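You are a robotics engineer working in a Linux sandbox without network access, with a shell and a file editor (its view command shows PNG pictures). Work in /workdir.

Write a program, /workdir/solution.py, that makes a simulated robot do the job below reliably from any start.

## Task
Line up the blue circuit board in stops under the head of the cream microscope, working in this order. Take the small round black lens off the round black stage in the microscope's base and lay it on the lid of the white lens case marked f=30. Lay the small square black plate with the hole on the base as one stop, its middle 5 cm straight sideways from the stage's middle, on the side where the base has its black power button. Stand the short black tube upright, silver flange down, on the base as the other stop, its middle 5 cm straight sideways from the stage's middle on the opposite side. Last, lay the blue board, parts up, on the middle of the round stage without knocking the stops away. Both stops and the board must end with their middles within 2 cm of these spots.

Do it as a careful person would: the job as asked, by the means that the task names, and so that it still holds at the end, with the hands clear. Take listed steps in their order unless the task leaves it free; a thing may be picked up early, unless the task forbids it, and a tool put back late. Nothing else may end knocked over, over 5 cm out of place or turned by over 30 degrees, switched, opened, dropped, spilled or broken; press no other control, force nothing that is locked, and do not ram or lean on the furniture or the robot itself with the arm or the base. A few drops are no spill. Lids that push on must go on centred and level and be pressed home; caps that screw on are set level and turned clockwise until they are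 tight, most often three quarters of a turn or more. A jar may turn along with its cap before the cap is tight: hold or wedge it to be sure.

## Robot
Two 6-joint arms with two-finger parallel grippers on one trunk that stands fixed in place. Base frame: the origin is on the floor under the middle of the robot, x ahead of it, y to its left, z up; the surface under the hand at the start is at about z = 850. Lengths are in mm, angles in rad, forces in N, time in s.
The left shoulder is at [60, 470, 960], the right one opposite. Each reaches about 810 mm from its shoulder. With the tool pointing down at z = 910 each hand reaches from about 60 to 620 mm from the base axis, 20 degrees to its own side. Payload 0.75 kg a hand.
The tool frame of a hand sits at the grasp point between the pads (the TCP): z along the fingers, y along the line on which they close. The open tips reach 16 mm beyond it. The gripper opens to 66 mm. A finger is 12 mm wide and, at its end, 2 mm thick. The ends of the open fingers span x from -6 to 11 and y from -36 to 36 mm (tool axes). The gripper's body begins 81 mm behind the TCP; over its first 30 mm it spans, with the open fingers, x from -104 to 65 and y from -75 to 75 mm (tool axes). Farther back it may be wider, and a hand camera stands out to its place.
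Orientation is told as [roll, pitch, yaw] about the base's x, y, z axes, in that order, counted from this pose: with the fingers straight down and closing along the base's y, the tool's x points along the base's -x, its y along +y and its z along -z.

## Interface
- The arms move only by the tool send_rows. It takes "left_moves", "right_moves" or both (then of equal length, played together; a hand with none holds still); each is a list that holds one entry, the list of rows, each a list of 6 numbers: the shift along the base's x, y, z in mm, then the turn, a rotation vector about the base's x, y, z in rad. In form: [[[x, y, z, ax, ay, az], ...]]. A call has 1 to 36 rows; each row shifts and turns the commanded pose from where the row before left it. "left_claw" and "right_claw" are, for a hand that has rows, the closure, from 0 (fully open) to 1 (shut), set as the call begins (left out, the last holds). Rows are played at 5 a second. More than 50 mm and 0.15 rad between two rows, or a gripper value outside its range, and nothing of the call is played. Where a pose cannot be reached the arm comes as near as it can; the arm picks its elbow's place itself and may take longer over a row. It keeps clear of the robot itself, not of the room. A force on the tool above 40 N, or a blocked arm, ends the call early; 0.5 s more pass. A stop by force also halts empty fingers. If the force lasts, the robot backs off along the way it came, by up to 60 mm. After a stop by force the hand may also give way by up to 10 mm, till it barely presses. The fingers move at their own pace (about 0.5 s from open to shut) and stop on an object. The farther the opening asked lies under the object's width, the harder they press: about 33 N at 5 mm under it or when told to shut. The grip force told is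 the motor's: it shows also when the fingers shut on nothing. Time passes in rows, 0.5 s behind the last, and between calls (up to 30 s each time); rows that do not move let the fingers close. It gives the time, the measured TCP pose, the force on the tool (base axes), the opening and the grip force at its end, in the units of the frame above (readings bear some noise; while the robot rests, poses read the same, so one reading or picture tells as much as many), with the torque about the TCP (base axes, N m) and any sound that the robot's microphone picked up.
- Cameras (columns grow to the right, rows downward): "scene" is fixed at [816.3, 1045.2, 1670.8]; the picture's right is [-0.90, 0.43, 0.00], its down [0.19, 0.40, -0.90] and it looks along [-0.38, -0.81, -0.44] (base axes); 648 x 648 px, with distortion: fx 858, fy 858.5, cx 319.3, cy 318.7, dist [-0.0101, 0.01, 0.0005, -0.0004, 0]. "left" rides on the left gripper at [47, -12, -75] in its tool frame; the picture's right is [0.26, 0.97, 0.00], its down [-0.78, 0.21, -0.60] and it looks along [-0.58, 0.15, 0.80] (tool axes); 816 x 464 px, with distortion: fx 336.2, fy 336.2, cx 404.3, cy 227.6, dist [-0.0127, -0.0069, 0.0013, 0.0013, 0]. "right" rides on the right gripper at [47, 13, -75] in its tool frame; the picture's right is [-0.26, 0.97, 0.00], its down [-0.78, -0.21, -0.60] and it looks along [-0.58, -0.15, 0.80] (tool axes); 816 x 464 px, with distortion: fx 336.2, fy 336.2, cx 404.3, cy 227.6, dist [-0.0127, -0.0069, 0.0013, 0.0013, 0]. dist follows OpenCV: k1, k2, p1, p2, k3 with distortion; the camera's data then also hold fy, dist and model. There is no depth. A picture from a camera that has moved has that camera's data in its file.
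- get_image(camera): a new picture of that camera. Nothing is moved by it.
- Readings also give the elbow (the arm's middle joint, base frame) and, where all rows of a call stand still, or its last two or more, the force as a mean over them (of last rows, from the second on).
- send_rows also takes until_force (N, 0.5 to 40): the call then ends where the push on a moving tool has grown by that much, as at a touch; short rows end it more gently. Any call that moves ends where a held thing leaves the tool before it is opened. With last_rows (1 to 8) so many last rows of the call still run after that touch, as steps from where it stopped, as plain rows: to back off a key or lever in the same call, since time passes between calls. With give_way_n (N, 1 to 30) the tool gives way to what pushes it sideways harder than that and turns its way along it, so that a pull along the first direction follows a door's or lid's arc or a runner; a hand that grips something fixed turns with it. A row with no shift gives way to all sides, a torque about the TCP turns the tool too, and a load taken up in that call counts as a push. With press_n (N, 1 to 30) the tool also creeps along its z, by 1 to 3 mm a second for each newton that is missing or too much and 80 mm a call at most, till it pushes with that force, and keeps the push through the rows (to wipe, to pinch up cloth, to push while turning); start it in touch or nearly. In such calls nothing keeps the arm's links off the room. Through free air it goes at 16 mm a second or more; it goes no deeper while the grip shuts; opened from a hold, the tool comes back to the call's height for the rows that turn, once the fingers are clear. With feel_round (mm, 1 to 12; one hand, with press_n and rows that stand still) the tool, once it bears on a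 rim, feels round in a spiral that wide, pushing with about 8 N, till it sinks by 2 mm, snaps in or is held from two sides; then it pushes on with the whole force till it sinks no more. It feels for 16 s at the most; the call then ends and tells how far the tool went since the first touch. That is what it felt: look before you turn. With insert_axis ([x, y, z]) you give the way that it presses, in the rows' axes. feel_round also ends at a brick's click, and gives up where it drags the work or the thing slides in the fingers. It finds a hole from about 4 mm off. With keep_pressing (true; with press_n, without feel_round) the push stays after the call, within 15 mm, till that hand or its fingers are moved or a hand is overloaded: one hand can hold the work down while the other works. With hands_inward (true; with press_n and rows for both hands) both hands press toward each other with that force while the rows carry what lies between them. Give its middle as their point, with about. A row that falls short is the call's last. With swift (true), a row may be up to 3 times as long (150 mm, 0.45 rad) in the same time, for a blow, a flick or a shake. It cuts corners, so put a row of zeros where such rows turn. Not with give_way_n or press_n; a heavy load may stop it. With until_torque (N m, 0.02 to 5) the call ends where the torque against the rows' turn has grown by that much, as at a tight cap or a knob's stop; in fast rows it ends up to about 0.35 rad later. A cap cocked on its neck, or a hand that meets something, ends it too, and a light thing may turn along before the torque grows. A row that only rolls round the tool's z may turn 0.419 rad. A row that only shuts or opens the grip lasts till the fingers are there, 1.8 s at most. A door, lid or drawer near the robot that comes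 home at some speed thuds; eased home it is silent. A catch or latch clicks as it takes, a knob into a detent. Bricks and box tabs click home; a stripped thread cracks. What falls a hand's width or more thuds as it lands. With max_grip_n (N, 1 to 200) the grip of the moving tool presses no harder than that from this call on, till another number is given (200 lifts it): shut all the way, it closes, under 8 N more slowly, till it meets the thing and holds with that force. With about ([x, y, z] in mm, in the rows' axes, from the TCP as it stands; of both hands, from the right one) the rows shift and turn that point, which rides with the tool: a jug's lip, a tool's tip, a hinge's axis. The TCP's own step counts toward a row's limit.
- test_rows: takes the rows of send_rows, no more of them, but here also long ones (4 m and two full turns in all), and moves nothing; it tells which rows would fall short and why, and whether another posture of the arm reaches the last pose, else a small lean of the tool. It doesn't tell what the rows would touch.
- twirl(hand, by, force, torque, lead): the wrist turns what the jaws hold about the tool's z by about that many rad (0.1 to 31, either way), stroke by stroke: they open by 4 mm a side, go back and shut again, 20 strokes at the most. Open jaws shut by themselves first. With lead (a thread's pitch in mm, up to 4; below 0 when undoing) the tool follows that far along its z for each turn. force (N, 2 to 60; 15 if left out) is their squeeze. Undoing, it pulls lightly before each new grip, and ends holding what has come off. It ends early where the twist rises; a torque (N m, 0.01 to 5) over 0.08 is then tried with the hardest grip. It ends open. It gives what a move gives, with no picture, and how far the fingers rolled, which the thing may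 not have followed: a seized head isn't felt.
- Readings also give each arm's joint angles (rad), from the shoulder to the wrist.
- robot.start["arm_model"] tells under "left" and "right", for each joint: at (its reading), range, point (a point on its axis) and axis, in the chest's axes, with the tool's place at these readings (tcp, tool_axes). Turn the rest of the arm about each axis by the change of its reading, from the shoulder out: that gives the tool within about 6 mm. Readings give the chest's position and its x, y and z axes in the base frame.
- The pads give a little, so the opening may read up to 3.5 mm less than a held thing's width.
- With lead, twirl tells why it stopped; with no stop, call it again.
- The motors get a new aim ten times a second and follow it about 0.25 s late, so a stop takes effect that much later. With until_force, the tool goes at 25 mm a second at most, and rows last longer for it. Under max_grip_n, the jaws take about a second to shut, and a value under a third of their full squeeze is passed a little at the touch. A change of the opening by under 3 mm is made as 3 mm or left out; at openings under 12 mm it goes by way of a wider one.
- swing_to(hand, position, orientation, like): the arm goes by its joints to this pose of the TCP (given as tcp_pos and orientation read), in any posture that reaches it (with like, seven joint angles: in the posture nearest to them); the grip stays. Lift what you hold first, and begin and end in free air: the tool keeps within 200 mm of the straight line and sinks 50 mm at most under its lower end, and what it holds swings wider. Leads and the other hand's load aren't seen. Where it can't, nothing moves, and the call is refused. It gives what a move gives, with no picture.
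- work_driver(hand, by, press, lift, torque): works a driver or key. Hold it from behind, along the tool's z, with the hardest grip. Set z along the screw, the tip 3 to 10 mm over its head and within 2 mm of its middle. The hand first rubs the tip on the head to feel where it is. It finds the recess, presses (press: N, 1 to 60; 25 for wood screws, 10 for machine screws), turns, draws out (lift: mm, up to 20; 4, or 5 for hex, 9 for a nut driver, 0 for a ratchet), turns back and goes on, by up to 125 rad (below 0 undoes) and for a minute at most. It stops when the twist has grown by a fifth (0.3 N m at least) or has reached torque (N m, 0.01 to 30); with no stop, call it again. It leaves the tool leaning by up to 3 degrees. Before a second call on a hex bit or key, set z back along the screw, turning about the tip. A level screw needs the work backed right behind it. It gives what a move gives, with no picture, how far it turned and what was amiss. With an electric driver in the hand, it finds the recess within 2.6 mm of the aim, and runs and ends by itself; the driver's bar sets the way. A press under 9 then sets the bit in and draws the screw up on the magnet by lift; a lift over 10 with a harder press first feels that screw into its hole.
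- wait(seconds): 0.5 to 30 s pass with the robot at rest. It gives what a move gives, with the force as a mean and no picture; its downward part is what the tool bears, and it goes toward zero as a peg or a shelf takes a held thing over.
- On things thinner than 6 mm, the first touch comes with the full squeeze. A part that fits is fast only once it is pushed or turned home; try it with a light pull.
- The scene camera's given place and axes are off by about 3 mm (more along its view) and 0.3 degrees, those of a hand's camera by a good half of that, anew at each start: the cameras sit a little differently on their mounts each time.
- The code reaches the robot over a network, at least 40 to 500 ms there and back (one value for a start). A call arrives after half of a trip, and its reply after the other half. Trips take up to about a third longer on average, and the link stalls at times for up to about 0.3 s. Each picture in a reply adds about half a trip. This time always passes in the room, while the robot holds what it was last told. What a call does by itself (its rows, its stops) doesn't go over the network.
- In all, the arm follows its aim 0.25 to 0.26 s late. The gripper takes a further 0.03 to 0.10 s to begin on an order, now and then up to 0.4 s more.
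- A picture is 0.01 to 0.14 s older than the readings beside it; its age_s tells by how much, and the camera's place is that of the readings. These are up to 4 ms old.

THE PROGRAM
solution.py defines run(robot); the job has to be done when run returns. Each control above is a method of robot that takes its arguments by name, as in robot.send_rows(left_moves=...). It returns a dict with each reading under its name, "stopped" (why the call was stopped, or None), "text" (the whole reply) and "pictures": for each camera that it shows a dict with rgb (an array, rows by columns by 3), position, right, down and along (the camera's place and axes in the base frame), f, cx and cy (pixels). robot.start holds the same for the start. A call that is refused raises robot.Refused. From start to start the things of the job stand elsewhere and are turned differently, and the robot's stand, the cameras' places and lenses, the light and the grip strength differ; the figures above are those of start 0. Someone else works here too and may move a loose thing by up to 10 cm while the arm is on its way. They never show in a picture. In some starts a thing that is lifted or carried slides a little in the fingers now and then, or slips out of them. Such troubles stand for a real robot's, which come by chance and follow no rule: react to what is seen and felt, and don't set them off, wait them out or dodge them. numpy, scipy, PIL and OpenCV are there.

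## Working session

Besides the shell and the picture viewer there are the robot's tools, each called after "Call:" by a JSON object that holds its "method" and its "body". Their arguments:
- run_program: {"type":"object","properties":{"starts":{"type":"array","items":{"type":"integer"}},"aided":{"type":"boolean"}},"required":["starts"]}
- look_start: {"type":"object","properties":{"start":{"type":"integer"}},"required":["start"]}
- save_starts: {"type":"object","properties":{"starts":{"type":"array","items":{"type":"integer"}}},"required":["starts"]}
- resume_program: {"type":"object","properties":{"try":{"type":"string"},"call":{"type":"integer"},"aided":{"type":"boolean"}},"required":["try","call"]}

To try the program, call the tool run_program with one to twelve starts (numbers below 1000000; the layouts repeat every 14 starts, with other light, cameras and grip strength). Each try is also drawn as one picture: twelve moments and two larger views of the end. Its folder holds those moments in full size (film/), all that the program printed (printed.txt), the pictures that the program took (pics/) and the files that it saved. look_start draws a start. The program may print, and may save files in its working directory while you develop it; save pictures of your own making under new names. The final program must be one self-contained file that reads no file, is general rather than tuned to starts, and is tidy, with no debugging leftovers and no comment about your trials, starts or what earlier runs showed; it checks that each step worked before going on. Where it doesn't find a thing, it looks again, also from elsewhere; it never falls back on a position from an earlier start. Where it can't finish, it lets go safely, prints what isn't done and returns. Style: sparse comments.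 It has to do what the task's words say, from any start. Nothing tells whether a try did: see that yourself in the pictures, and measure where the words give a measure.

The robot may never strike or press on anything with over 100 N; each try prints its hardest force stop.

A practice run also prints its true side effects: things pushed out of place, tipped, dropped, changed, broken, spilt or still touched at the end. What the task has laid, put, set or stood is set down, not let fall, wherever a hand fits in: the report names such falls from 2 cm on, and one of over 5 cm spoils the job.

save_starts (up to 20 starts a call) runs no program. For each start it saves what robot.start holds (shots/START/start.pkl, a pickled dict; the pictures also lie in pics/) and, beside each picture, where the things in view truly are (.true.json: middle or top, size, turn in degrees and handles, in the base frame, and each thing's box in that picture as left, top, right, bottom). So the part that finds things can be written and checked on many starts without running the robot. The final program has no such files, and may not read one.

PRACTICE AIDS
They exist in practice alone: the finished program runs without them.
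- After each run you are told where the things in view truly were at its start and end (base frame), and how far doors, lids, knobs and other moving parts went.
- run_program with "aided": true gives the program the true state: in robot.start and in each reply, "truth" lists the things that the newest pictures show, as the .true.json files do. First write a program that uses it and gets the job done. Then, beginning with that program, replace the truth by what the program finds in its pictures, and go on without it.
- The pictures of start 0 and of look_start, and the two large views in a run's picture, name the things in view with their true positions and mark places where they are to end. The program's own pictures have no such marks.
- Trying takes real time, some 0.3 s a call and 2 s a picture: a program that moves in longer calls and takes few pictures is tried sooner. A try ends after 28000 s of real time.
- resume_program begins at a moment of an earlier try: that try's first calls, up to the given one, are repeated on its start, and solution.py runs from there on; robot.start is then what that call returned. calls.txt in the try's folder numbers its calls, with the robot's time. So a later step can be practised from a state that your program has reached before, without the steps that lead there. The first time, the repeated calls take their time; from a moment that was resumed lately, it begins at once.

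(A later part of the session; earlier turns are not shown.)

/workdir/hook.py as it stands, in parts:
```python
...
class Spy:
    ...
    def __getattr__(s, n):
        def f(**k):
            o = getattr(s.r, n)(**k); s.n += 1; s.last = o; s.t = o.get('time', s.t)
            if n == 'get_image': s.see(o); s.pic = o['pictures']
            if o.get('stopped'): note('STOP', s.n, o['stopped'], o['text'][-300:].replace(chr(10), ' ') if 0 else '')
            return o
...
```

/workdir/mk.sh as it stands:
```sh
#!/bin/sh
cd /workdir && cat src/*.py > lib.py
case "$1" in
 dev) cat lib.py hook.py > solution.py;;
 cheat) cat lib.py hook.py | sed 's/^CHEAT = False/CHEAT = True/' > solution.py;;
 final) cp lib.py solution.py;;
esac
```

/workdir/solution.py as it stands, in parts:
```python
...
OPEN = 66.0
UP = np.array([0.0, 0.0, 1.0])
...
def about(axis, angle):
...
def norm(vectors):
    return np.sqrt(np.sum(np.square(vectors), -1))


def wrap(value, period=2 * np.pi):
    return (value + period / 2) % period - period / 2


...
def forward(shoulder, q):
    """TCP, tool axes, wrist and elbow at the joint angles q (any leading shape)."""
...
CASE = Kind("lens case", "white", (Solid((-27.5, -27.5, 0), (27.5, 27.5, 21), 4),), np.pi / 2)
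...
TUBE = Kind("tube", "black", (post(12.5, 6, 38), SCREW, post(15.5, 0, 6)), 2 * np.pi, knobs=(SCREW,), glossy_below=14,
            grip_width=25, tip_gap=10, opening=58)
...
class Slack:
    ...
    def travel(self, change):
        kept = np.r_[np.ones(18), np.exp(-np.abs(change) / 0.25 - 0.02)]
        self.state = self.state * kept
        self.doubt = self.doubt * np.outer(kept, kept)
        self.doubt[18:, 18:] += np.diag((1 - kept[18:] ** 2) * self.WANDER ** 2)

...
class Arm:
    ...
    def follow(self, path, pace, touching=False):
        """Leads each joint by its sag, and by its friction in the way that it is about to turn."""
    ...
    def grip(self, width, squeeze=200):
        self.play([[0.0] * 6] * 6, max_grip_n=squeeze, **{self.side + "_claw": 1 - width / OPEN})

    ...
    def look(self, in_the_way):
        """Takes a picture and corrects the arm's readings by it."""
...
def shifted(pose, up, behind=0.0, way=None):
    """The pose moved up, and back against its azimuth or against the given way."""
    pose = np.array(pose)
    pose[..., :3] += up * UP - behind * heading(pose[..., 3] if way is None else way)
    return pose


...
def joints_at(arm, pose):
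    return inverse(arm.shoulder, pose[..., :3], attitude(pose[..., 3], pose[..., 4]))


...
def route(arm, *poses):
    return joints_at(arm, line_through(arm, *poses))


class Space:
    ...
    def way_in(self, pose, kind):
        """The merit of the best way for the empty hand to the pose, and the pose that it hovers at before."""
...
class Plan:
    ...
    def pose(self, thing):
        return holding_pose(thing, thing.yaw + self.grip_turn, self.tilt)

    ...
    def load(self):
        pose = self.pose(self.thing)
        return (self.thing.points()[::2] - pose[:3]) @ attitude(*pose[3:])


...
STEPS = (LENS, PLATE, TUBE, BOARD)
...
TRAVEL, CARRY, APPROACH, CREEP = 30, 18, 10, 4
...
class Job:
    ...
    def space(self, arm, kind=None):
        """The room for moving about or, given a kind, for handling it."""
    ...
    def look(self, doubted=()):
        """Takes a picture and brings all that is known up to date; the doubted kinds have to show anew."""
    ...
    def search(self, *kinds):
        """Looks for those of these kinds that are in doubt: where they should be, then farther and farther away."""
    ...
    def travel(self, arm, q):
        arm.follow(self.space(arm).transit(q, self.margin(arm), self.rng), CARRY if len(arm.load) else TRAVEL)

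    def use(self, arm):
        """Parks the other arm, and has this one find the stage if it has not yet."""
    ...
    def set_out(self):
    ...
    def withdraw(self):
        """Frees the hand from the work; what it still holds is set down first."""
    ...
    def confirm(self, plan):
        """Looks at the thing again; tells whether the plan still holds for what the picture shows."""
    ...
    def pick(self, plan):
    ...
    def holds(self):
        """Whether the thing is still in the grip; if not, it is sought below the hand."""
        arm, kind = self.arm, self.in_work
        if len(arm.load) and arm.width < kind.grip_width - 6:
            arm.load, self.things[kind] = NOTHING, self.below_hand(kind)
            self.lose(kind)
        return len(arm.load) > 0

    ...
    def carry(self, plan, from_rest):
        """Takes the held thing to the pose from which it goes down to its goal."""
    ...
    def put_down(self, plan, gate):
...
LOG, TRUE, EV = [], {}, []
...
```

View /workdir/v/a.png

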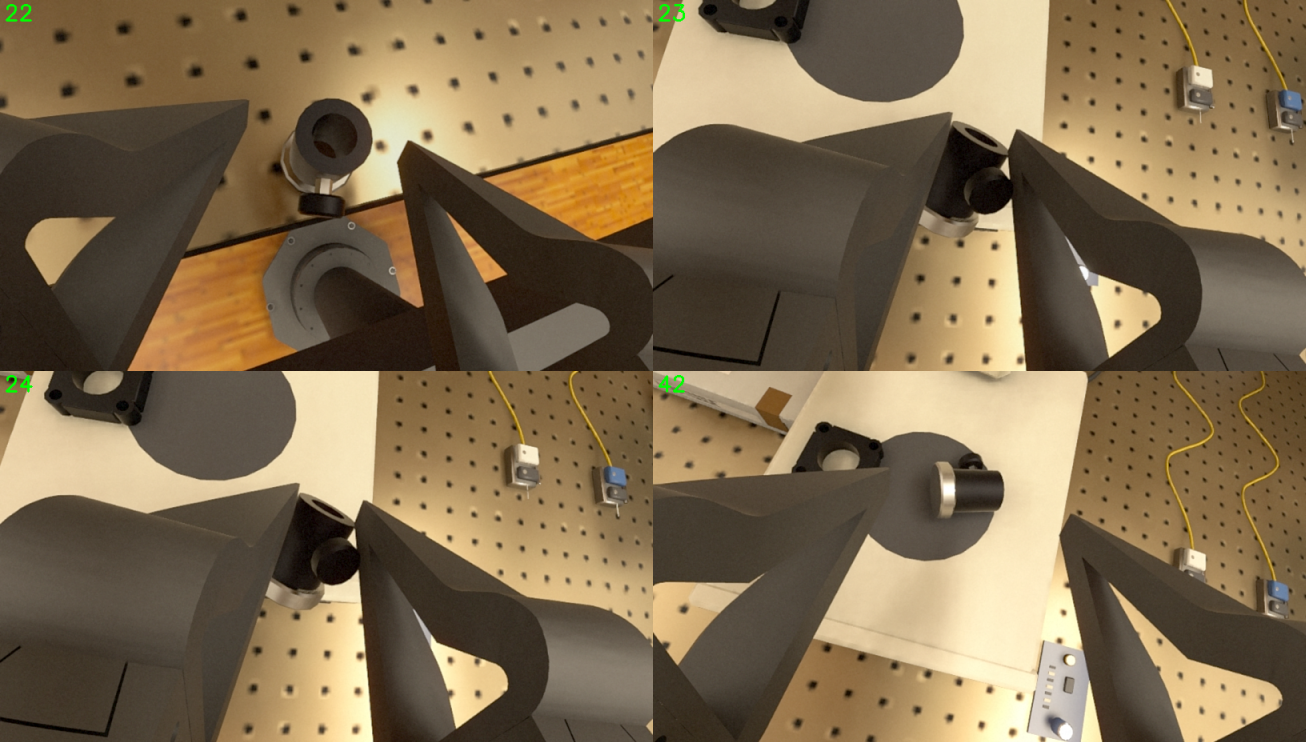

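```bash
cd /workdir && cat m9.py; cat res.sh; ls runs/016_start144 | head -30; python3 m9.py '016*' 2>&1 | tail -40
```

```text
"""per hold: drop of the thing in the grip at each look, and slip-outs"""
import sys,glob,pickle,re
from lib import *
from t3 import truth,NAME
K={'lens':LENS,'plate':PLATE,'tube':TUBE,'board':BOARD}
for run in [r for a in sys.argv[1].split(',') for r in sorted(glob.glob('runs/'+a))]:
    L=open(run+'/events.txt').read().split('\n');R=pickle.load(open(run+'/looks.pkl','rb'));o='';k=None;held=False
    for l in L:
        if l.startswith('PLAN'):k=K[l.split()[1]]
        elif m:=re.match(r'  grip (\d+) (\S+) -> (\S+)',l):
            if float(m[2])==0 and float(m[3])>5 and not held:held=True;o+=f' | {k.name[0]}';n=0
            elif float(m[2])>0:held=False
        elif l.startswith('  go') and held:n+=1
        elif l.startswith('STOP') and held:o+=f' OUT(go{n} '+re.search(r'row \d+',l)[0]+')' if 'left the' in l else ' stop';held='left the' not in l
        elif l.startswith(' look') and held:
            r=R[int(l.split()[1])]
            if NAME[k] in r['truth']:
                t=r['truth'][NAME[k]];p,A,_,_=forward(r['shoulder'],r['joints']);tip=(p+A@FINGERTIP)[2]
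                o+=' %.0f'%(tip-k.tip_gap-(t['centre'][2]-r['stage']['top'][2]-{LENS:6.5,PLATE:4.5,TUBE:19,BOARD:8}[k]))+(f"t{t['tilt']:.0f}" if 2<t.get('tilt',0)<170 else '')
    print(run[6:].replace('start',''),o)
#!/bin/sh
# res.sh MODE RUN CALL
cd /workdir && ./mk.sh $1 && python3 -c "
import base64
s=open('solution.py').read().replace('STATE = None','STATE = %r'%base64.b64encode(open('runs/$2/state_$3.pkl','rb').read())).replace('FIRST = 0','FIRST = $3 + 3')
open('solution.py','w').write(s)"
calls.txt
events.txt
film
film.png
looks.pkl
pics
printed.txt
solution.py
state_131.pkl
state_144.pkl
state_149.pkl
state_18.pkl
state_26.pkl
state_46.pkl
state_66.pkl
state_91.pkl
16_140  | l -2 -1 | p 2t3 2t3 | t -0 -1 | b 1t4 1t4
16_141  | l 3 6t3 | p 1 1 | t 0 -1 | b 0 -0
16_142  | l -1t3 -1t27 -1t3 -0t3 | p -1 -0 | t -1 -1 | b 0 -0
16_143  | l -1 -1 | p -1 -0 | t -1 -2 | b -1 0
16_144  | l -1 -1 | p -1 -2 | t 16t57 stop 17t58 OUT(go11 row 7) | t | t | b -1 -2
16_145  | l -1 -1 | p -1 -2 | t -1 -0 | b -1 -1
16_146  | l -0 -0 | p -0 2 | t -0 -0 | b OUT(go1 row 10) | b -1 -0
16_147  | l 0 0 | p 0 -1 | t -2 -1 | b -0 -1
16_148  | l -1 -1 | p OUT(go1 row 9) | p OUT(go1 row 14) | p -1 -2 | t -2 -2 | b OUT(go1 row 9) | b -1 -0
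16_149  | l 0 -0 | p 0 0 | t -1 -1 | b -1 -0
16_150  | l 1 0 | p -1 -1 | t 0 0 | t 1 1 | b -1 -1
16_151  | l 1 1 | p -1 -1 | t -1 -2 | b -1 -1
```

```bash
cd /workdir && python3 m9.py '00[5-9]*,01[0-5]*' 2>&1 | cut -c1-260 | tail -50
```

```text
05_5 
06_5 
Traceback (most recent call last):
  File "/workdir/m9.py", line 18, in <module>
    t=r['truth'][NAME[k]];p,A,_,_=forward(r['shoulder'],r['joints']);tip=(p+A@FINGERTIP)[2]
                                          ~^^^^^^^^^^^^
KeyError: 'shoulder'
```

```bash
cd /workdir && python3 m9.py '009*,01[0-5]*' 2>&1 | cut -c1-230 | tail -50
```

```text
09_0  | l 0 0 | p -0 0 | t -1 -1 | b 0 -0
09_1  | l -1 -1 | p -1 -1 | t -1 -1 | b -1 1t5
09_10  | l -0 3 | p -1 -1 | t -1 -1 | t -0 -1 | b -1 -1
09_7  | l -2 -1 | p -0 -0 | t 0 -0 | b 0 -0
10_11  | l 2 2 | p -1 -2 | t -0 0 | b -1 -2
10_12  | l 1 -0 | p -1 -1 | t -0 -1 | b -1 -2
10_13  | l 0 1 | p -1 -0 | t -0 -1 | b -1 -1
10_2  | l -0 -0 | p -1 -0 | t -0 -0 | b -1 -1
10_3  | l -1 -2 | p 2 1 | p 1 1 | t 2 2 | b OUT(go0 row 29) | b 1t5 1t5
10_4  | l -0 -1 | p -1 -3 | t -1 -0 | b -1 -1
10_6  | l 2 2 | p -1 -1 | t -0 0 | b OUT(go1 row 17)
10_8  | l -2 -2 | p -1 -1 | t 1 1 | b 0 -0
10_9  | l -1 -2 | p 4 4 | t 0 -1 | b OUT(go0 row 18) | b -0 -1
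11_3  | l -1 -0 | p 0 0 | p 2 3 | t 2 2 | b 0 1
11_6  | l -1 -0 | p 5t3 5t4 | t 22t56 7t110 | b -0t3 -0t3
11_9  | l -1 -2 | p OUT(go0 row 10) | p -1 -1 | t | t -2 -1 | b -1 -0
12_17  | b 0 -0 | b -0 -1 | b 0 -0 | b -0 -0 | b 1 -0 | b -0 1t3 | b -0 1 | b -1 -0 | b -1 -0 | b -1 -1 | b -0 -1 | b -0 -0 | b OUT(go0 row 9) | b OUT(go0 row 9) | b -1 -0 | b -1 -0 | b OUT(go0 row 9)
12_23  | b -0 -1 | b -0 -0 | b -1 -1 | b -1 -0 | b -0 0 | b -0 -0 | b -1 -1 | b -1 -0 | b -0 -1 | b -1 -1 | b -0 -1 | b -1 0 | b -1 -0 | b -0 -1 | b 1 1 | b -0 -0 | b -1 0
12_3  | b -1 -1 | b 2t4 3t6 | b -0 -1 | b -1 -0 | b OUT(go0 row 13) | b -1 -0 | b 0 -1 | b -1 -1 | b -1 -0 | b 0 -0 | b OUT(go1 row 11) | b -1 -1 | b -1 -1 | b -0 -0 | b -1 -0 | b 1 0 | b 0 0 | b -0 -0
12_9  | b -0 0 | b OUT(go0 row 10) | b OUT(go0 row 7) | b 0 1 | b -1 0 | b -0 -0 | b -0 -0 | b 0 -0 | b 1t4 1t5 | b 1t3 1t3 | b 1t4 1t4 | b OUT(go0 row 13) | b 0 -0 | b -0 0 | b OUT(go0 row 9) | b -1 -0 | b -1 -1
13_100  | l -0 -0 | p -1 -1 | t -1 -1 | b -0 -1
13_101  | l 1 1 | p -1 -0 | t 0 1 | b -1 -1
13_102  | l -1 -1 | p -1 -2 | t -1 -1 | b -0 -0
13_103  | l 1 1 | p -0 -2 | t 2 1 | b -1 -0
13_104  | l -0 -1 | p -0 -1 | t -1 -1 | b -1 -0
13_105  | l 1 1 | p 1 1 | t -1 -1 | b -0 -0
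13_106  | l -1 -2 | p OUT(go1 row 20) | p OUT(go0 row 9) | p -0 -0 | t | b -1 0t3
13_107  | l -0 0 | p -1 -1 | t -1 -1 | b OUT(go0 row 17)
14_106  | l -1 -1 -2 -1 | b 0 0 | b -1 -1 | p | p | b -0 -1 | b 1t6 1t6 | b -0 -1 | b 1t7 2t7 | p | p OUT(go1 row 25) | b -1 -1 | b -0 -1 | b -0 -2 | b -0 -1 | p 2 2 | p -0 -1 | b -1 -1 | b -1 -1 | b -1 -1 | b -2 -2 | p -0 -1 | p 
14_17  | l -1 -1 | b | b | p -1 -1 | p -1 -1 | b | b -1 -2 | b 2t4 1t4 | b | p -1 3 | p -1 -1 | b | b | b | b | p 2 2 | p 2 2 | b | b | b -2 -1 | b -1 -0 | p -1 -0 | p 4 3 | b | b -1 -2
14_3  | l -1 -1 | b -1 -1 | b -1 -1 | p OUT(go1 row 28) | p -1 -1 | b -1 -1 | b 0t3 0 | b -2 -2 | b OUT(go0 row 13) | p OUT(go1 row 9) | p -0 0 | p -1 -1 | p 3 3 | p 0 0 | p 3 3
14_9  | l -2 -1 | b 1t44 -1 | b 1t3 0t3 | p -0 -1 | p OUT(go0 row 8) | b -1 -1 | b 2t7 1t6 | b -1 -1 | p -1 -1 | p -1 1 | b -1 -1 | b -1 -1 | b -1 -1 | b -0 -0 | p -0 -0 | p -1 -1 | b -0 -1 | b -1 -0 | b 1t4 1t3 | b -0 -0 | p -0 -
15_112  | l -1 -2 | p -1 0 | t -0 1 | b -1 0
15_116  | l 2 2 | p -2 -2 | t -2 -3 | b 11t14 7t6
15_117  | l 1 | l -0 3 | p -1 -1 | t -0 3 | b 2t10 2t9
15_118  | l -1 | l 3 2 | p -0 0 | t -0 0 | b -1 -1
```

```bash
cd /workdir; grep -n -A14 "PLAN tube" runs/011_start6/events.txt | cut -c1-150 | head -40; grep -n "^TUBE" -A1 runs/011_start6/solution.py; python3 - <<'E'
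import pickle,numpy as np
for run in ('runs/011_start6','runs/016_start144'):
    R=pickle.load(open(run+'/looks.pkl','rb'));n=0
    for i,r in enumerate(R):
        t=r['truth'].get('post holder')
        if t and t.get('tilt',0)>20 and n<4: n+=1;print(run,i,r['width'],{k:v for k,v in t.items() if k not in('box','name')},r['stage']['top'])
E
```

```text
48:PLAN tube right m12.0 tilt 40 az 113>0 [-235.4   22.6  -62. ] > [  0. -52.   0.]
49-  go 49 t131 pace 30 miss [ 0.   0.2 -0.1] [-0.   0.2 -0.2  0.1  0.2 -0.3] F [-7.  4.  1.] bend 1.07 w 66.0
50- look 13 call 50 r cam [-207.  -12.  104.] grid  w 66.0 | tube1.4 | unsure  btn1.1
51-  grip 51 58 -> 57.0 0.1
52-  go 52 t137 pace 10 miss [-0.7 -0.7 -0.6] [-0.1  0.1 -0.  -0.1  0.1  0. ] F [ 2. -2.  5.] bend 1.21 w 57.0
53- look 14 call 53 r cam [-216.    5.   59.] grid  w 57.0 | tube1.4 | unsure  btn1.1
54-  go 54 t139 pace 4 miss [-0.7 -0.4 -1.5] [-0.   0.1  0.2 -0.2 -0.2 -0. ] F [ 3. -2.  6.] bend 1.22 w 57.0
55-  go 55 t141 pace 4 miss [-0.3  0.9  0.2] [ 0.1 -0.1  0.2  0.  -0.1  0.1] F [-5.  2.  3.] bend 1.22 w 57.0
56-  grip 56 0 -> 25.1 9.2
57-  go 57 t149 pace 10 miss [-0.4 -0.9 -0.7] [-0.2 -0.1  0.4  0.1 -0.3 -0.1] F [ 1.  0. -8.] bend 1.11 w 24.8
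58-  go 59 t158 pace 18 miss [-0.2 -0.8  0.9] [-0.2 -0.1  0.1  0.8  0.  -1. ] F [-15.   4.   0.] bend 1.35 w 23.2
59- look 15 call 60 r cam [-93. -65. 134.] grid stage w 23.2 | late0.4 | unsure  btn1.1
60-  go 61 t161 pace 10 miss [-0.  -0.2  0.9] [ 0.1 -0.1 -0.  -0.9 -0.   0.8] F [-20.   6.  -1.] bend 1.02 w 23.2
61- look 16 call 62 r cam [-30. -64. 123.] grid  w 23.2 | late0.3 | unsure  btn1.1
62-  go 63 t164 pace 4 miss [ 1.3  2.  10. ] [ 0.2 -0.9  0.3  0.1 -0.6 -0. ] F [ 2. -1. 12.] bend 1.00 w 23.2
228:TUBE = Kind("tube", "black", (post(12.5, 6, 38), Solid((18, -7, 21), (24.5, 7, 35), 7, axis=0), post(15.5, 0, 6)),
229-            2 * np.pi, grip_width=25, tip_gap=14, opening=58, coloured=2)
runs/011_start6 15 23.2 {'centre': [615.0, -603.0, 932.0], 'size': [40.0, 31.0, 38.0], 'yaw': -36.0, 'tilt': 56, 'foot_top_z': [902.0, 963.0]} [700.0, -550.0, 912.0]
runs/011_start6 16 23.2 {'centre': [668.0, -603.0, 936.0], 'size': [40.0, 31.0, 38.0], 'yaw': -129.0, 'tilt': 110, 'foot_top_z': [906.0, 966.0]} [700.0, -550.0, 912.0]
runs/011_start6 17 66.0 {'centre': [666.0, -584.0, 925.0], 'size': [40.0, 31.0, 38.0], 'yaw': -103.0, 'tilt': 97, 'foot_top_z': [903.0, 947.0]} [700.0, -550.0, 912.0]
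runs/011_start6 18 66.0 {'centre': [666.0, -584.0, 925.0], 'size': [40.0, 31.0, 38.0], 'yaw': -103.0, 'tilt': 97, 'foot_top_z': [903.0, 947.0]} [700.0, -550.0, 912.0]
runs/016_start144 23 23.2 {'centre': [466.0, 50.0, 939.0], 'size': [40.0, 31.0, 38.0], 'yaw': -156.0, 'tilt': 57, 'foot_top_z': [907.0, 970.0]} [550.0, 100.0, 912.0]
runs/016_start144 24 23.2 {'centre': [466.0, 45.0, 947.0], 'size': [40.0, 31.0, 38.0], 'yaw': -156.0, 'tilt': 58, 'foot_top_z': [916.0, 979.0]} [550.0, 100.0, 912.0]
runs/016_start144 25 65.8 {'centre': [556.0, 79.0, 925.0], 'size': [40.0, 31.0, 38.0], 'yaw': 26.0, 'tilt': 97, 'foot_top_z': [903.0, 947.0]} [550.0, 100.0, 912.0]
runs/016_start144 26 66.0 {'centre': [556.0, 79.0, 925.0], 'size': [40.0, 31.0, 38.0], 'yaw': 26.0, 'tilt': 97, 'foot_top_z': [903.0, 947.0]} [550.0, 100.0, 912.0]
```

```bash
cd /workdir && ./res.sh dev 016_start144 66 && cat >> solution.py <<'E'

# ======== experiment: only the tube's carry
def work(job):
    plan = job.plan(TUBE); arm = plan.arm
    job.use(arm)
    job.travel(arm, joints_at(arm, job.space(arm, TUBE).way_in(plan.pose(plan.thing), TUBE)[1]))
    job.confirm(plan); job.pick(plan)
    play = arm.play
    def show(rows, **o):
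        p = forward(arm.shoulder, arm.joints)[0]
        print('rows', len(rows), (p + np.cumsum(np.array(rows)[:, :3], 0)).round().astype(int).tolist())
        play(rows, **o)
        v = job.look(); t = TRUE['post holder']; print(job.robot.n, arm.width, np.array(t['centre']) - TRUE['microscope stage']['top'], t.get('tilt'))
    arm.play = show
    job.carry(plan, True)
Job.work = work; Job.leave = lambda j: 0
E
```

```text
(no output)
```

Call:
{"method": "resume_program", "body": {"try": "runs/016_start144", "call": 66, "aided": true}}

```text
start 144: the program ran to its end; ended at 210 s after 13 calls; force stops 0; side effects: post holder is still touched; picture: runs/017_start144/film.png
truly, at the start (base frame, mm): mounted lens middle [550.0, 100.0, 918.0], turned 180.0 degrees; lens case middle [481.0, 334.0, 861.0], turned -133.0 degrees; cage plate middle [359.0, 90.0, 854.0], turned -142.0 degrees; microscope stage top [550.0, 100.0, 912.0], turned -90.0 degrees; post holder middle [283.0, 122.0, 869.0], turned 159.0 degrees; photodiode board middle [450.0, -46.0, 858.0], turned 180.0 degrees; stereo microscope power button middle [447.0, 170.0, 878.0], slid to -0.0 (shut 0.0, open 2.0); microscope head middle [576.0, 100.0, 1120.0], slid to 23.8 (shut 0.0, open 24.0); microscope zoom knob middle [600.0, 147.0, 1110.0], turned to 0.0 degrees (shut 0.0, open 120.0); stereo microscope middle [580.0, 100.0, 1016.0], turned -90.0 degrees; parts box middle [625.0, 310.0, 864.0], turned -92.0 degrees; plastic wrapping film middle [447.0, 518.0, 853.0], its own corners [[559.0, 650.0, 858.0], [321.0, 625.0, 850.0], [357.0, 386.0, 856.0], [546.0, 406.0, 850.0]], 92% lying open; fibre holder middle [590.0, -160.0, 858.0], turned 180.0 degrees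; microscope focus knob middle [680.0, 62.0, 1000.0], turned to 297.3 degrees (shut 0.0, open 300.0); fibre holder middle [590.0, -270.0, 858.0], turned 180.0 degrees; cleaning swab middle [699.0, 340.0, 856.0], turned -91.0 degrees
truly, at the end (base frame, mm): mounted lens middle [482.0, 334.0, 878.0], turned 177.0 degrees; lens case middle [481.0, 334.0, 861.0], turned -133.0 degrees; cage plate middle [548.0, 154.0, 916.0], turned 180.0 degrees; microscope stage top [550.0, 100.0, 912.0], turned -90.0 degrees; post holder middle [284.0, 121.0, 881.0], turned 159.0 degrees; photodiode board middle [450.0, -46.0, 858.0], turned 180.0 degrees; stereo microscope power button middle [447.0, 170.0, 878.0], slid to -0.0 (shut 0.0, open 2.0); stereo microscope middle [580.0, 100.0, 1016.0], turned -90.0 degrees; microscope head middle [576.0, 100.0, 1120.0], slid to 23.8 (shut 0.0, open 24.0); fusion splicer power button middle [563.0, -440.0, 958.0], slid to -0.0 (shut 0.0, open 2.0); microscope zoom knob middle [600.0, 147.0, 1110.0], turned to 0.0 degrees (shut 0.0, open 120.0); parts box middle [625.0, 310.0, 864.0], turned -92.0 degrees; splicer wind cover middle [603.0, -570.0, 986.0], turned to -0.0 degrees (shut 0.0, open 100.0); fusion splicer splice button middle [563.0, -655.0, 958.0], slid to -0.0 (shut 0.0, open 2.0); fibre holder middle [590.0, -160.0, 858.0], turned 180.0 degrees; plastic wrapping film middle [447.0, 518.0, 853.0], its own corners [[559.0, 650.0, 858.0], [321.0, 625.0, 850.0], [357.0, 386.0, 856.0], [546.0, 406.0, 850.0]], 92% lying open
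truly, parts that move: stereo microscope power button slides from 0 (shut) to 2 (open) mm: -0 at the start, -0 to -0 on the way, -0 at the end; microscope head slides from 0 (shut) to 24 (open) mm: 23.8 at the start, 23.8 to 23.8 on the way, 23.8 at the end; microscope zoom knob turns from 0 (shut) to 120 (open) degrees: 0 at the start, 0 to 0 on the way, 0 at the end; microscope focus knob turns from 0 (shut) to 300 (open) degrees: 297.3 at the start, 297.3 to 297.3 on the way, 297.3 at the end; fusion splicer power button slides from 0 (shut) to 2 (open) mm: -0 at the start, -0 to -0 on the way, -0 at the end; splicer wind cover turns from 0 (shut) to 100 (open) degrees: -0 at the start, -0 to -0 on the way, -0 at the end; fusion splicer splice button slides from 0 (shut) to 2 (open) mm: -0 at the start, -0 to -0 on the way, -0 at the end; fusion splicer heat button slides from 0 (shut) to 2 (open) mm: -0 at the start, -0 to -0 on the way, -0 at the end
rows 7 [[-271, 17, -21], [-270, 17, -20], [-270, 17, -17], [-270, 18, -14], [-270, 18, -11], [-270, 18, -9], [-270, 18, -9]]
79 24.4 [-266.   21.  -31.] 0
.follow(route(arm, start, above(start), poses[0]), APPROACH)
    ~~~~~~~~~~^^^^^^^^^^^^^^^^^^^^^^^^^^^^^^^^^^^^^^^^^^^^^^^^^^^^^
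  File "solution.py", line 1657, in f
    return after(r, *a, **k) if after else r
           ~~~~~^^^^^^^^^^^^
  File "solution.py", line 1692, in a_follow
    note('  go', arm.robot.n, 't%.0f' % arm.robot.t, 'pace', pace, 'miss', arm.miss(q), np.degrees(arm.joints - q), 'F', np.array(o[arm.side + '_contact_force']).round(), 'bend %.2f' % (q[2] - ELBOW_BEND), 'w', arm.width)
                                                                                                                                  ~^^^^^^^^^^^^^^^^^^^^^^^^^^^^^
KeyError: 'left_contact_force'

calls 79 looks 3 t 209 cpu 1 miss 0 bad 0
```

```bash
cd /workdir && sed -i "s/s.n += 1; s.last = o; s.t/s.n += 1; s.last = o if n != 'get_image' else getattr(s, 'last', o); s.t/" hook.py solution.py && grep -c "getattr(s, 'last', o)" solution.py
```

```text
1
```

Call:
{"method": "resume_program", "body": {"try": "runs/016_start144", "call": 66, "aided": true}}

```text
start 144: the program ran to its end; ended at 215 s after 15 calls; force stops 0; side effects: post holder is still touched; picture: runs/018_start144/film.png
truly, at the start (base frame, mm): mounted lens middle [550.0, 100.0, 918.0], turned 180.0 degrees; lens case middle [481.0, 334.0, 861.0], turned -133.0 degrees; cage plate middle [359.0, 90.0, 854.0], turned -142.0 degrees; microscope stage top [550.0, 100.0, 912.0], turned -90.0 degrees; post holder middle [283.0, 122.0, 869.0], turned 159.0 degrees; photodiode board middle [450.0, -46.0, 858.0], turned 180.0 degrees; stereo microscope power button middle [447.0, 170.0, 878.0], slid to -0.0 (shut 0.0, open 2.0); microscope head middle [576.0, 100.0, 1120.0], slid to 23.8 (shut 0.0, open 24.0); microscope zoom knob middle [600.0, 147.0, 1110.0], turned to 0.0 degrees (shut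 0.0, open 120.0); stereo microscope middle [580.0, 100.0, 1016.0], turned -90.0 degrees; parts box middle [625.0, 310.0, 864.0], turned -92.0 degrees; plastic wrapping film middle [447.0, 518.0, 853.0], its own corners [[559.0, 650.0, 858.0], [321.0, 625.0, 850.0], [357.0, 386.0, 856.0], [546.0, 406.0, 850.0]], 92% lying open; fibre holder middle [590.0, -160.0, 858.0], turned 180.0 degrees; microscope focus knob middle [680.0, 62.0, 1000.0], turned to 297.3 degrees (shut 0.0, open 300.0); fibre holder middle [590.0, -270.0, 858.0], turned 180.0 degrees; cleaning swab middle [699.0, 340.0, 856.0], turned -91.0 degrees
truly, at the end (base frame, mm): mounted lens middle [482.0, 334.0, 878.0], turned 177.0 degrees; lens case middle [481.0, 334.0, 861.0], turned -133.0 degrees; cage plate middle [548.0, 154.0, 916.0], turned 180.0 degrees; microscope stage top [550.0, 100.0, 912.0], turned -90.0 degrees; post holder middle [475.0, 48.0, 954.0], turned -179.0 degrees; photodiode board middle [450.0, -46.0, 858.0], turned 180.0 degrees; stereo microscope middle [580.0, 100.0, 1016.0], turned -90.0 degrees; stereo microscope power button middle [447.0, 170.0, 878.0], slid to -0.0 (shut 0.0, open 2.0); microscope head middle [576.0, 100.0, 1120.0], slid to 23.8 (shut 0.0, open 24.0); microscope zoom knob middle [600.0, 147.0, 1110.0], turned to 0.0 degrees (shut 0.0, open 120.0); fibre holder middle [590.0, -160.0, 858.0], turned 180.0 degrees; parts box middle [625.0, 310.0, 864.0], turned -92.0 degrees; fibre offcut middle [768.0, 134.0, 851.0]; fibre holder middle [590.0, -270.0, 858.0], turned 180.0 degrees; stereo microscope cord middle [829.0, 4.0, 862.0]; fusion splicer power button middle [563.0, -440.0, 958.0], slid to -0.0 (shut 0.0, open 2.0)
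truly, parts that move: stereo microscope power button slides from 0 (shut) to 2 (open) mm: -0 at the start, -0 to -0 on the way, -0 at the end; microscope head slides from 0 (shut) to 24 (open) mm: 23.8 at the start, 23.8 to 23.8 on the way, 23.8 at the end; microscope zoom knob turns from 0 (shut) to 120 (open) degrees: 0 at the start, 0 to 0 on the way, 0 at the end; microscope focus knob turns from 0 (shut) to 300 (open) degrees: 297.3 at the start, 297.3 to 297.3 on the way, 297.3 at the end; fusion splicer power button slides from 0 (shut) to 2 (open) mm: -0 at the start, -0 to -0 on the way, -0 at the end; splicer wind cover turns from 0 (shut) to 100 (open) degrees: -0 at the start, -0 to -0 on the way, -0 at the end; fusion splicer splice button slides from 0 (shut) to 2 (open) mm: -0 at the start, -0 to -0 on the way, -0 at the end; fusion splicer heat button slides from 0 (shut) to 2 (open) mm: -0 at the start, -0 to -0 on the way, -0 at the end
rows 7 [[-271, 18, -22], [-271, 18, -21], [-270, 19, -18], [-270, 19, -14], [-270, 19, -11], [-270, 20, -10], [-270, 20, -10]]
79 24.4 [-267.   21.  -32.] 0
rows 21 [[-274, 24, -31], [-273, 25, -27], [-274, 27, -33], [-258, 21, -33], [-242, 16, -33], [-226, 10, -33], [-211, 4, -33], [-195, -2, -32], [-180, -8, -32], [-165, -13, -32], [-156, -17, -1], [-152, -18, 13], [-147, -19, 28], [-142, -21, 23], [-130, -25, 29], [-118, -30, 29], [-106, -34, 29], [-95, -38, 29], [-87, -41, 32], [-83, -43, 34], [-83, -43, 34]]
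81 24.4 [-75. -52.  42.] 0
Not done: the tube is not in its place.
Not done: the board is not in its place.
calls 81 looks 4 t 215 cpu 1 miss 0 bad 0
```

```bash
cd /workdir && cat > exp4.py <<'E'

# ======== experiment: lift and carry the tube over the open table, many times
def work(job):
    job.set_out(); job.use(job.arm); job.search(CASE, *STEPS)
    S = np.array(TRUE['microscope stage']['top']); out = []
    for n in range(16):
        job.search(TUBE)
        t = job.things[TUBE]
        if n == 0: plan = job.plan(TUBE)
        else: plan.thing = replace(t, yaw=plan.thing.yaw + wrap(t.yaw - plan.thing.yaw))
        arm = plan.arm; job.use(arm)
        try:
            if n == 0: job.travel(arm, joints_at(arm, job.space(arm, TUBE).way_in(plan.pose(plan.thing), TUBE)[1]))
            job.confirm(plan); job.pick(plan)
            pose = plan.pose(plan.thing); line = ''
            def rel():
                job.look(); t = TRUE['post holder']; p, R, _, _ = forward(arm.shoulder, arm.joints)
                d = (np.array(t['centre']) - S - p) @ about(2, pose[3])
                return d, t.get('tilt', 0), t['yaw']
            d0 = rel()[0]; bad = False
            for way, pace in ((route(arm, pose, shifted(pose, 50)), APPROACH), (route(arm, shifted(pose, 50), shifted(pose, 90), shifted(pose, 90, 60, np.pi / 2), shifted(pose, 90, -60, np.pi / 2), shifted(pose, 50)), CARRY)):
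                arm.follow(way, pace); d, tilt, yaw = rel()
                if norm(d - d0) > 3.5 or tilt > 3: line += f' {(d - d0).round()}t{tilt}w{arm.width}'
                else: line += ' .'
            out.append(line)
            if tilt > 25: break
            job.put_down(replace(plan, goal=replace(plan.thing, place=plan.thing.place - min((d - d0)[2] + 2, 0) * UP)), shifted(pose, 50))
        except Trouble as e:
            out.append(f'{line} {str(e)[-95:-45]}'); job.holds(); job.withdraw(); arm.grip(OPEN); job.look()
            if TRUE['post holder'].get('tilt', 0) > 20: break
            plan = job.plan(TUBE); job.travel(arm, joints_at(arm, job.space(arm, TUBE).way_in(plan.pose(plan.thing), TUBE)[1]))
    print('|'.join(out))
Job.work = work; Job.leave = lambda j: 0; Job.undone = lambda j: []
E
./mk.sh dev && cat exp4.py >> solution.py
```

```text
(no output)
```

Call:
{"method": "run_program", "body": {"starts": [144,148,6,106,9], "aided": true}}

```text
start 144: the program ran to its end; ended at 300 s after 136 calls; force stops 0; side effects: post holder tipped; picture: runs/019_start144/film.png
truly, at the start (base frame, mm): mounted lens middle [550.0, 100.0, 918.0], turned 180.0 degrees; lens case middle [481.0, 334.0, 861.0], turned -133.0 degrees; cage plate middle [359.0, 90.0, 854.0], turned -142.0 degrees; microscope stage top [550.0, 100.0, 912.0], turned -90.0 degrees; post holder middle [283.0, 122.0, 869.0], turned 159.0 degrees; photodiode board middle [450.0, -46.0, 858.0], turned 180.0 degrees; stereo microscope power button middle [447.0, 170.0, 878.0], slid to -0.0 (shut 0.0, open 2.0); microscope head middle [576.0, 100.0, 1120.0], slid to 23.8 (shut 0.0, open 24.0); microscope zoom knob middle [600.0, 147.0, 1110.0],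 turned to 0.0 degrees (shut 0.0, open 120.0); stereo microscope middle [580.0, 100.0, 1016.0], turned -90.0 degrees; parts box middle [625.0, 310.0, 864.0], turned -92.0 degrees; plastic wrapping film middle [447.0, 518.0, 853.0], its own corners [[559.0, 650.0, 858.0], [321.0, 625.0, 850.0], [357.0, 386.0, 856.0], [546.0, 406.0, 850.0]], 92% lying open; fibre holder middle [590.0, -160.0, 858.0], turned 180.0 degrees; microscope focus knob middle [680.0, 62.0, 1000.0], turned to 297.3 degrees (shut 0.0, open 300.0); fibre holder middle [590.0, -270.0, 858.0], turned 180.0 degrees; cleaning swab middle [699.0, 340.0, 856.0], turned -91.0 degrees
truly, at the end (base frame, mm): mounted lens middle [550.0, 100.0, 918.0], turned 180.0 degrees; lens case middle [481.0, 334.0, 861.0], turned -133.0 degrees; cage plate middle [295.0, 62.0, 854.0], turned -141.0 degrees; microscope stage top [550.0, 100.0, 912.0], turned -90.0 degrees; post holder middle [348.0, 112.0, 868.0], turned 64.0 degrees; photodiode board middle [450.0, -46.0, 858.0], turned 180.0 degrees; stereo microscope power button middle [447.0, 170.0, 878.0], slid to -0.0 (shut 0.0, open 2.0); stereo microscope middle [580.0, 100.0, 1016.0], turned -90.0 degrees; microscope head middle [576.0, 100.0, 1120.0], slid to 23.8 (shut 0.0, open 24.0); microscope zoom knob middle [600.0, 147.0, 1110.0], turned to 0.0 degrees (shut 0.0, open 120.0); fusion splicer power button middle [563.0, -440.0, 958.0], slid to -0.0 (shut 0.0, open 2.0); splicer wind cover middle [603.0, -570.0, 986.0], turned to -0.0 degrees (shut 0.0, open 100.0); parts box middle [625.0, 310.0, 864.0], turned -92.0 degrees; fusion splicer splice button middle [563.0, -655.0, 958.0], slid to -0.0 (shut 0.0, open 2.0); fusion splicer heat button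 middle [563.0, -700.0, 958.0], slid to -0.0 (shut 0.0, open 2.0); plastic wrapping film middle [447.0, 518.0, 853.0], its own corners [[559.0, 650.0, 858.0], [321.0, 625.0, 850.0], [357.0, 386.0, 856.0], [546.0, 406.0, 850.0]], 92% lying open
truly, parts that move: stereo microscope power button slides from 0 (shut) to 2 (open) mm: -0 at the start, -0 to -0 on the way, -0 at the end; microscope head slides from 0 (shut) to 24 (open) mm: 23.8 at the start, 23.8 to 23.8 on the way, 23.8 at the end; microscope zoom knob turns from 0 (shut) to 120 (open) degrees: 0 at the start, 0 to 0 on the way, 0 at the end; microscope focus knob turns from 0 (shut) to 300 (open) degrees: 297.3 at the start, 297.3 to 297.3 on the way, 297.3 at the end; fusion splicer power button slides from 0 (shut) to 2 (open) mm: -0 at the start, -0 to -0 on the way, -0 at the end; splicer wind cover turns from 0 (shut) to 100 (open) degrees: -0 at the start, -0 to -0 on the way, -0 at the end; fusion splicer splice button slides from 0 (shut) to 2 (open) mm: -0 at the start, -0 to -0 on the way, -0 at the end; fusion splicer heat button slides from 0 (shut) to 2 (open) mm: -0 at the start, -0 to -0 on the way, -0 at the end
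 . .| . .| . .| . .| . .| in row 14 (left hand): the held thing left the too
Not checked: the tube was set in its place but did not show there.
The lens is on its case and the board lies between the stops.
calls 136 looks 45 t 299 cpu 17 miss 0 bad 0

start 148: the program ran to its end; ended at 668 s after 368 calls; force stops 0; side effects: none; picture: runs/019_start148/film.png
truly, at the start (base frame, mm): mounted lens middle [600.0, -450.0, 918.0], turned 180.0 degrees; lens case middle [338.0, -219.0, 861.0], turned 160.0 degrees; cage plate middle [371.0, -470.0, 854.0], turned -82.0 degrees; microscope stage top [600.0, -450.0, 912.0], turned -90.0 degrees; post holder middle [401.0, -537.0, 869.0], turned -134.0 degrees; photodiode board middle [456.0, -705.0, 858.0], turned 180.0 degrees; stereo microscope power button middle [497.0, -380.0, 878.0], slid to -0.0 (shut 0.0, open 2.0); microscope head middle [626.0, -450.0, 1120.0], slid to 23.8 (shut 0.0, open 24.0); microscope zoom knob middle [650.0, -403.0, 1110.0], turned to 0.0 degrees (shut 0.0, open 120.0); stereo microscope middle [630.0, -450.0, 1016.0], turned -90.0 degrees; microscope focus knob middle [730.0, -488.0, 1000.0], turned to 297.3 degrees (shut 0.0, open 300.0)
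truly, at the end (base frame, mm): mounted lens middle [600.0, -450.0, 918.0], turned 180.0 degrees; lens case middle [338.0, -219.0, 861.0], turned 160.0 degrees; cage plate middle [371.0, -470.0, 854.0], turned -82.0 degrees; microscope stage top [600.0, -450.0, 912.0], turned -90.0 degrees; post holder middle [415.0, -542.0, 869.0], turned -82.0 degrees; photodiode board middle [456.0, -705.0, 858.0], turned 180.0 degrees; stereo microscope power button middle [497.0, -380.0, 878.0], slid to -0.0 (shut 0.0, open 2.0); stereo microscope middle [630.0, -450.0, 1016.0], turned -90.0 degrees; fibre holder middle [640.0, -710.0, 858.0], turned 180.0 degrees; microscope head middle [626.0, -450.0, 1120.0], slid to 23.8 (shut 0.0, open 24.0); microscope focus knob middle [730.0, -488.0, 1000.0], turned to 297.3 degrees (shut 0.0, open 300.0); fibre holder middle [640.0, -820.0, 858.0], turned 180.0 degrees; parts box middle [675.0, -240.0, 864.0], turned -92.0 degrees; fibre offcut middle [818.0, -416.0, 851.0]
truly, parts that move: stereo microscope power button slides from 0 (shut) to 2 (open) mm: -0 at the start, -0 to -0 on the way, -0 at the end; microscope head slides from 0 (shut) to 24 (open) mm: 23.8 at the start, 23.8 to 23.8 on the way, 23.8 at the end; microscope zoom knob turns from 0 (shut) to 120 (open) degrees: 0 at the start, 0 to 0 on the way, 0 at the end; microscope focus knob turns from 0 (shut) to 300 (open) degrees: 297.3 at the start, 297.3 to 297.3 on the way, 297.3 at the end
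 . .| . .| . .| [  5.  -2. -22.]t2w22.6 [  6.  -2. -23.]t2w22.6| . .| . .| . .| . .| . .| . .| . .| . .| . .| . .| . .| . .
The lens is on its case and the board lies between the stops.
calls 368 looks 117 t 667 cpu 30 miss 0 bad 0

start 6: the program ran to its end; ended at 419 s after 228 calls; force stops 0; side effects: post holder tipped; post holder was dropped, not set down; picture: runs/019_start6/film.png
truly, at the start (base frame, mm): mounted lens middle [700.0, -550.0, 918.0], turned -180.0 degrees; lens case middle [531.0, -434.0, 861.0], turned -107.0 degrees; cage plate middle [453.0, -372.0, 854.0], turned 110.0 degrees; microscope stage top [700.0, -550.0, 912.0], turned -90.0 degrees; post holder middle [462.0, -524.0, 869.0], turned 113.0 degrees; photodiode board middle [463.0, -718.0, 858.0], turned -180.0 degrees; stereo microscope power button middle [597.0, -480.0, 878.0], slid to -0.0 (shut 0.0, open 2.0)
truly, at the end (base frame, mm): mounted lens middle [700.0, -550.0, 918.0], turned -180.0 degrees; lens case middle [531.0, -434.0, 861.0], turned -107.0 degrees; cage plate middle [453.0, -372.0, 854.0], turned 110.0 degrees; microscope stage top [700.0, -550.0, 912.0], turned -90.0 degrees; post holder middle [438.0, -622.0, 863.0], turned -135.0 degrees; photodiode board middle [463.0, -718.0, 858.0], turned -180.0 degrees; stereo microscope power button middle [597.0, -480.0, 878.0], slid to -0.0 (shut 0.0, open 2.0); microscope head middle [726.0, -550.0, 1120.0], slid to 23.8 (shut 0.0, open 24.0); stereo microscope middle [730.0, -550.0, 1016.0], turned -90.0 degrees; microscope focus knob middle [830.0, -587.0, 1000.0], turned to 297.3 degrees (shut 0.0, open 300.0); fibre holder middle [740.0, -810.0, 858.0], turned 180.0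 degrees; parts box middle [775.0, -340.0, 864.0], turned -92.0 degrees
truly, parts that move: stereo microscope power button slides from 0 (shut) to 2 (open) mm: -0 at the start, -0 to -0 on the way, -0 at the end; microscope head slides from 0 (shut) to 24 (open) mm: 23.8 at the start, 23.8 to 23.8 on the way, 23.8 at the end; microscope zoom knob turns from 0 (shut) to 120 (open) degrees: 0 at the start, 0 to 0 on the way, 0 at the end; microscope focus knob turns from 0 (shut) to 300 (open) degrees: 297.3 at the start, 297.3 to 297.3 on the way, 297.3 at the end; hand power meter power button slides from 0 (shut) to 2 (open) mm: -0 at the start, -0 to -0 on the way, -0 at the end
 . .| . .| [ -4.  -2. -20.]t0w22.8 [ -4.  -1. -20.]t0w22.8| . .| . .| . .| . .| . .| . .| . in row 8 (right hand): the held thing left the too
Not checked: the tube was set in its place but did not show there.
The lens is on its case and the board lies between the stops.
calls 228 looks 76 t 419 cpu 19 miss 0 bad 0

start 106: the program ran to its end; ended at 642 s after 352 calls; force stops 0; side effects: none; picture: runs/019_start106/film.png
truly, at the start (base frame, mm): mounted lens middle [600.0, -450.0, 918.0], turned -180.0 degrees; lens case middle [338.0, -219.0, 861.0], turned 160.0 degrees; cage plate middle [371.0, -470.0, 854.0], turned -82.0 degrees; microscope stage top [600.0, -450.0, 912.0], turned -90.0 degrees; post holder middle [402.0, -536.0, 869.0], turned -134.0 degrees; photodiode board middle [456.0, -705.0, 858.0], turned -180.0 degrees; stereo microscope power button middle [497.0, -380.0, 878.0], slid to -0.0 (shut 0.0, open 2.0); microscope head middle [626.0, -450.0, 1120.0], slid to 23.8 (shut 0.0, open 24.0); microscope zoom knob middle [650.0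, -402.0, 1110.0], turned to 0.0 degrees (shut 0.0, open 120.0); stereo microscope middle [630.0, -450.0, 1016.0], turned -90.0 degrees; parts box middle [675.0, -240.0, 864.0], turned -92.0 degrees; plastic wrapping film middle [497.0, -32.0, 853.0], its own corners [[609.0, 100.0, 858.0], [370.0, 75.0, 850.0], [407.0, -164.0, 856.0], [596.0, -144.0, 850.0]], 92% lying open
truly, at the end (base frame, mm): mounted lens middle [600.0, -450.0, 918.0], turned -180.0 degrees; lens case middle [338.0, -219.0, 861.0], turned 160.0 degrees; cage plate middle [371.0, -470.0, 854.0], turned -82.0 degrees; microscope stage top [600.0, -450.0, 912.0], turned -90.0 degrees; post holder middle [402.0, -528.0, 869.0], turned -83.0 degrees; photodiode board middle [456.0, -705.0, 858.0], turned -180.0 degrees; stereo microscope power button middle [497.0, -380.0, 878.0], slid to -0.0 (shut 0.0, open 2.0); stereo microscope middle [630.0, -450.0, 1016.0], turned -90.0 degrees; fibre holder middle [640.0, -710.0, 858.0], turned 180.0 degrees; microscope head middle [626.0, -450.0, 1120.0], slid to 23.8 (shut 0.0, open 24.0); microscope zoom knob middle [650.0, -402.0, 1110.0], turned to 0.0 degrees (shut 0.0, open 120.0); parts box middle [675.0, -240.0, 864.0], turned -92.0 degrees; fibre offcut middle [818.0, -416.0, 851.0]
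truly, parts that move: stereo microscope power button slides from 0 (shut) to 2 (open) mm: -0 at the start, -0 to -0 on the way, -0 at the end; microscope head slides from 0 (shut) to 24 (open) mm: 23.8 at the start, 23.8 to 23.8 on the way, 23.8 at the end; microscope zoom knob turns from 0 (shut) to 120 (open) degrees: 0 at the start, 0 to 0 on the way, 0 at the end; fusion splicer power button slides from 0 (shut) to 2 (open) mm: -0 at the start, -0 to -0 on the way, -0 at the end; splicer wind cover turns from 0 (shut) to 100 (open) degrees: -0 at the start, -0 to -0 on the way, -0 at the end
 . .| . .| in row 9 (right hand): the held thing left the too| . .| . .| . .| . .| in row 8 (right hand): the held thing left the too| . .| . .| . .| . .| . .| . .| . .| . .
The lens is on its case and the board lies between the stops.
calls 352 looks 114 t 641 cpu 33 miss 0 bad 0

start 9: the program ran to its end; ended at 250 s after 115 calls; force stops 0; side effects: post holder tipped; picture: runs/019_start9/film.png
truly, at the start (base frame, mm): mounted lens middle [550.0, 0.0, 918.0], turned 180.0 degrees; lens case middle [433.0, 187.0, 861.0], turned 56.0 degrees; cage plate middle [328.0, 71.0, 854.0], turned -78.0 degrees; microscope stage top [550.0, 0.0, 912.0], turned -90.0 degrees; post holder middle [368.0, -171.0, 869.0], turned 24.0 degrees; photodiode board middle [469.0, -169.0, 858.0], turned 180.0 degrees; stereo microscope power button middle [447.0, 70.0, 878.0], slid to -0.0 (shut 0.0, open 2.0); microscope head middle [576.0, 0.0, 1120.0], slid to 23.8 (shut 0.0, open 24.0); microscope zoom knob middle [600.0, 47.0, 1110.0], turned to 0.0 degrees (shut 0.0, open 120.0); stereo microscope middle [580.0, 0.0, 1016.0], turned -90.0 degrees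; plastic wrapping film middle [447.0, 418.0, 853.0], its own corners [[559.0, 550.0, 858.0], [321.0, 525.0, 850.0], [357.0, 286.0, 856.0], [546.0, 306.0, 850.0]], 92% lying open; fibre holder middle [590.0, -260.0, 858.0], turned 180.0 degrees; microscope focus knob middle [680.0, -38.0, 1000.0], turned to 297.3 degrees (shut 0.0, open 300.0); parts box middle [625.0, 210.0, 864.0], turned -92.0 degrees
truly, at the end (base frame, mm): mounted lens middle [550.0, 0.0, 918.0], turned 180.0 degrees; lens case middle [433.0, 187.0, 861.0], turned 56.0 degrees; cage plate middle [328.0, 71.0, 854.0], turned -78.0 degrees; microscope stage top [550.0, 0.0, 912.0], turned -90.0 degrees; post holder middle [339.0, -221.0, 868.0], turned -37.0 degrees; photodiode board middle [469.0, -169.0, 858.0], turned 180.0 degrees; fibre holder middle [590.0, -260.0, 858.0], turned 180.0 degrees; stereo microscope power button middle [447.0, 70.0, 878.0], slid to -0.0 (shut 0.0, open 2.0); microscope head middle [576.0, 0.0, 1120.0], slid to 23.8 (shut 0.0, open 24.0); stereo microscope middle [580.0, 0.0, 1016.0], turned -90.0 degrees; fibre holder middle [590.0, -370.0, 858.0], turned 180.0 degrees; microscope zoom knob middle [600.0, 47.0, 1110.0], turned to 0.0 degrees (shut 0.0, open 120.0); microscope focus knob middle [680.0, -38.0, 1000.0], turned to 297.3 degrees (shut 0.0, open 300.0); plastic wrapping film middle [447.0, 418.0, 853.0], its own corners [[559.0, 550.0, 858.0], [321.0, 525.0, 850.0], [357.0, 286.0, 856.0], [546.0, 306.0, 850.0]], 92% lying open; fusion splicer power button middle [563.0, -540.0, 958.0], slid to -0.0 (shut 0.0, open 2.0)
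truly, parts that move: stereo microscope power button slides from 0 (shut) to 2 (open) mm: -0 at the start, -0 to -0 on the way, -0 at the end; microscope head slides from 0 (shut) to 24 (open) mm: 23.8 at the start, 23.8 to 23.8 on the way, 23.8 at the end; microscope zoom knob turns from 0 (shut) to 120 (open) degrees: 0 at the start, 0 to 0 on the way, 0 at the end; microscope focus knob turns from 0 (shut) to 300 (open) degrees: 297.3 at the start, 297.3 to 297.3 on the way, 297.3 at the end; fusion splicer power button slides from 0 (shut) to 2 (open) mm: -0 at the start, -0 to -0 on the way, -0 at the end; splicer wind cover turns from 0 (shut) to 100 (open) degrees: -0 at the start, -0 to -0 on the way, -0 at the end
 . .| . .| . .| . .| . in row 7 (right hand): the held thing left the too
Not checked: the tube was set in its place but did not show there.
The lens is on its case and the board lies between the stops.
calls 115 looks 38 t 250 cpu 13 miss 0 bad 0
```

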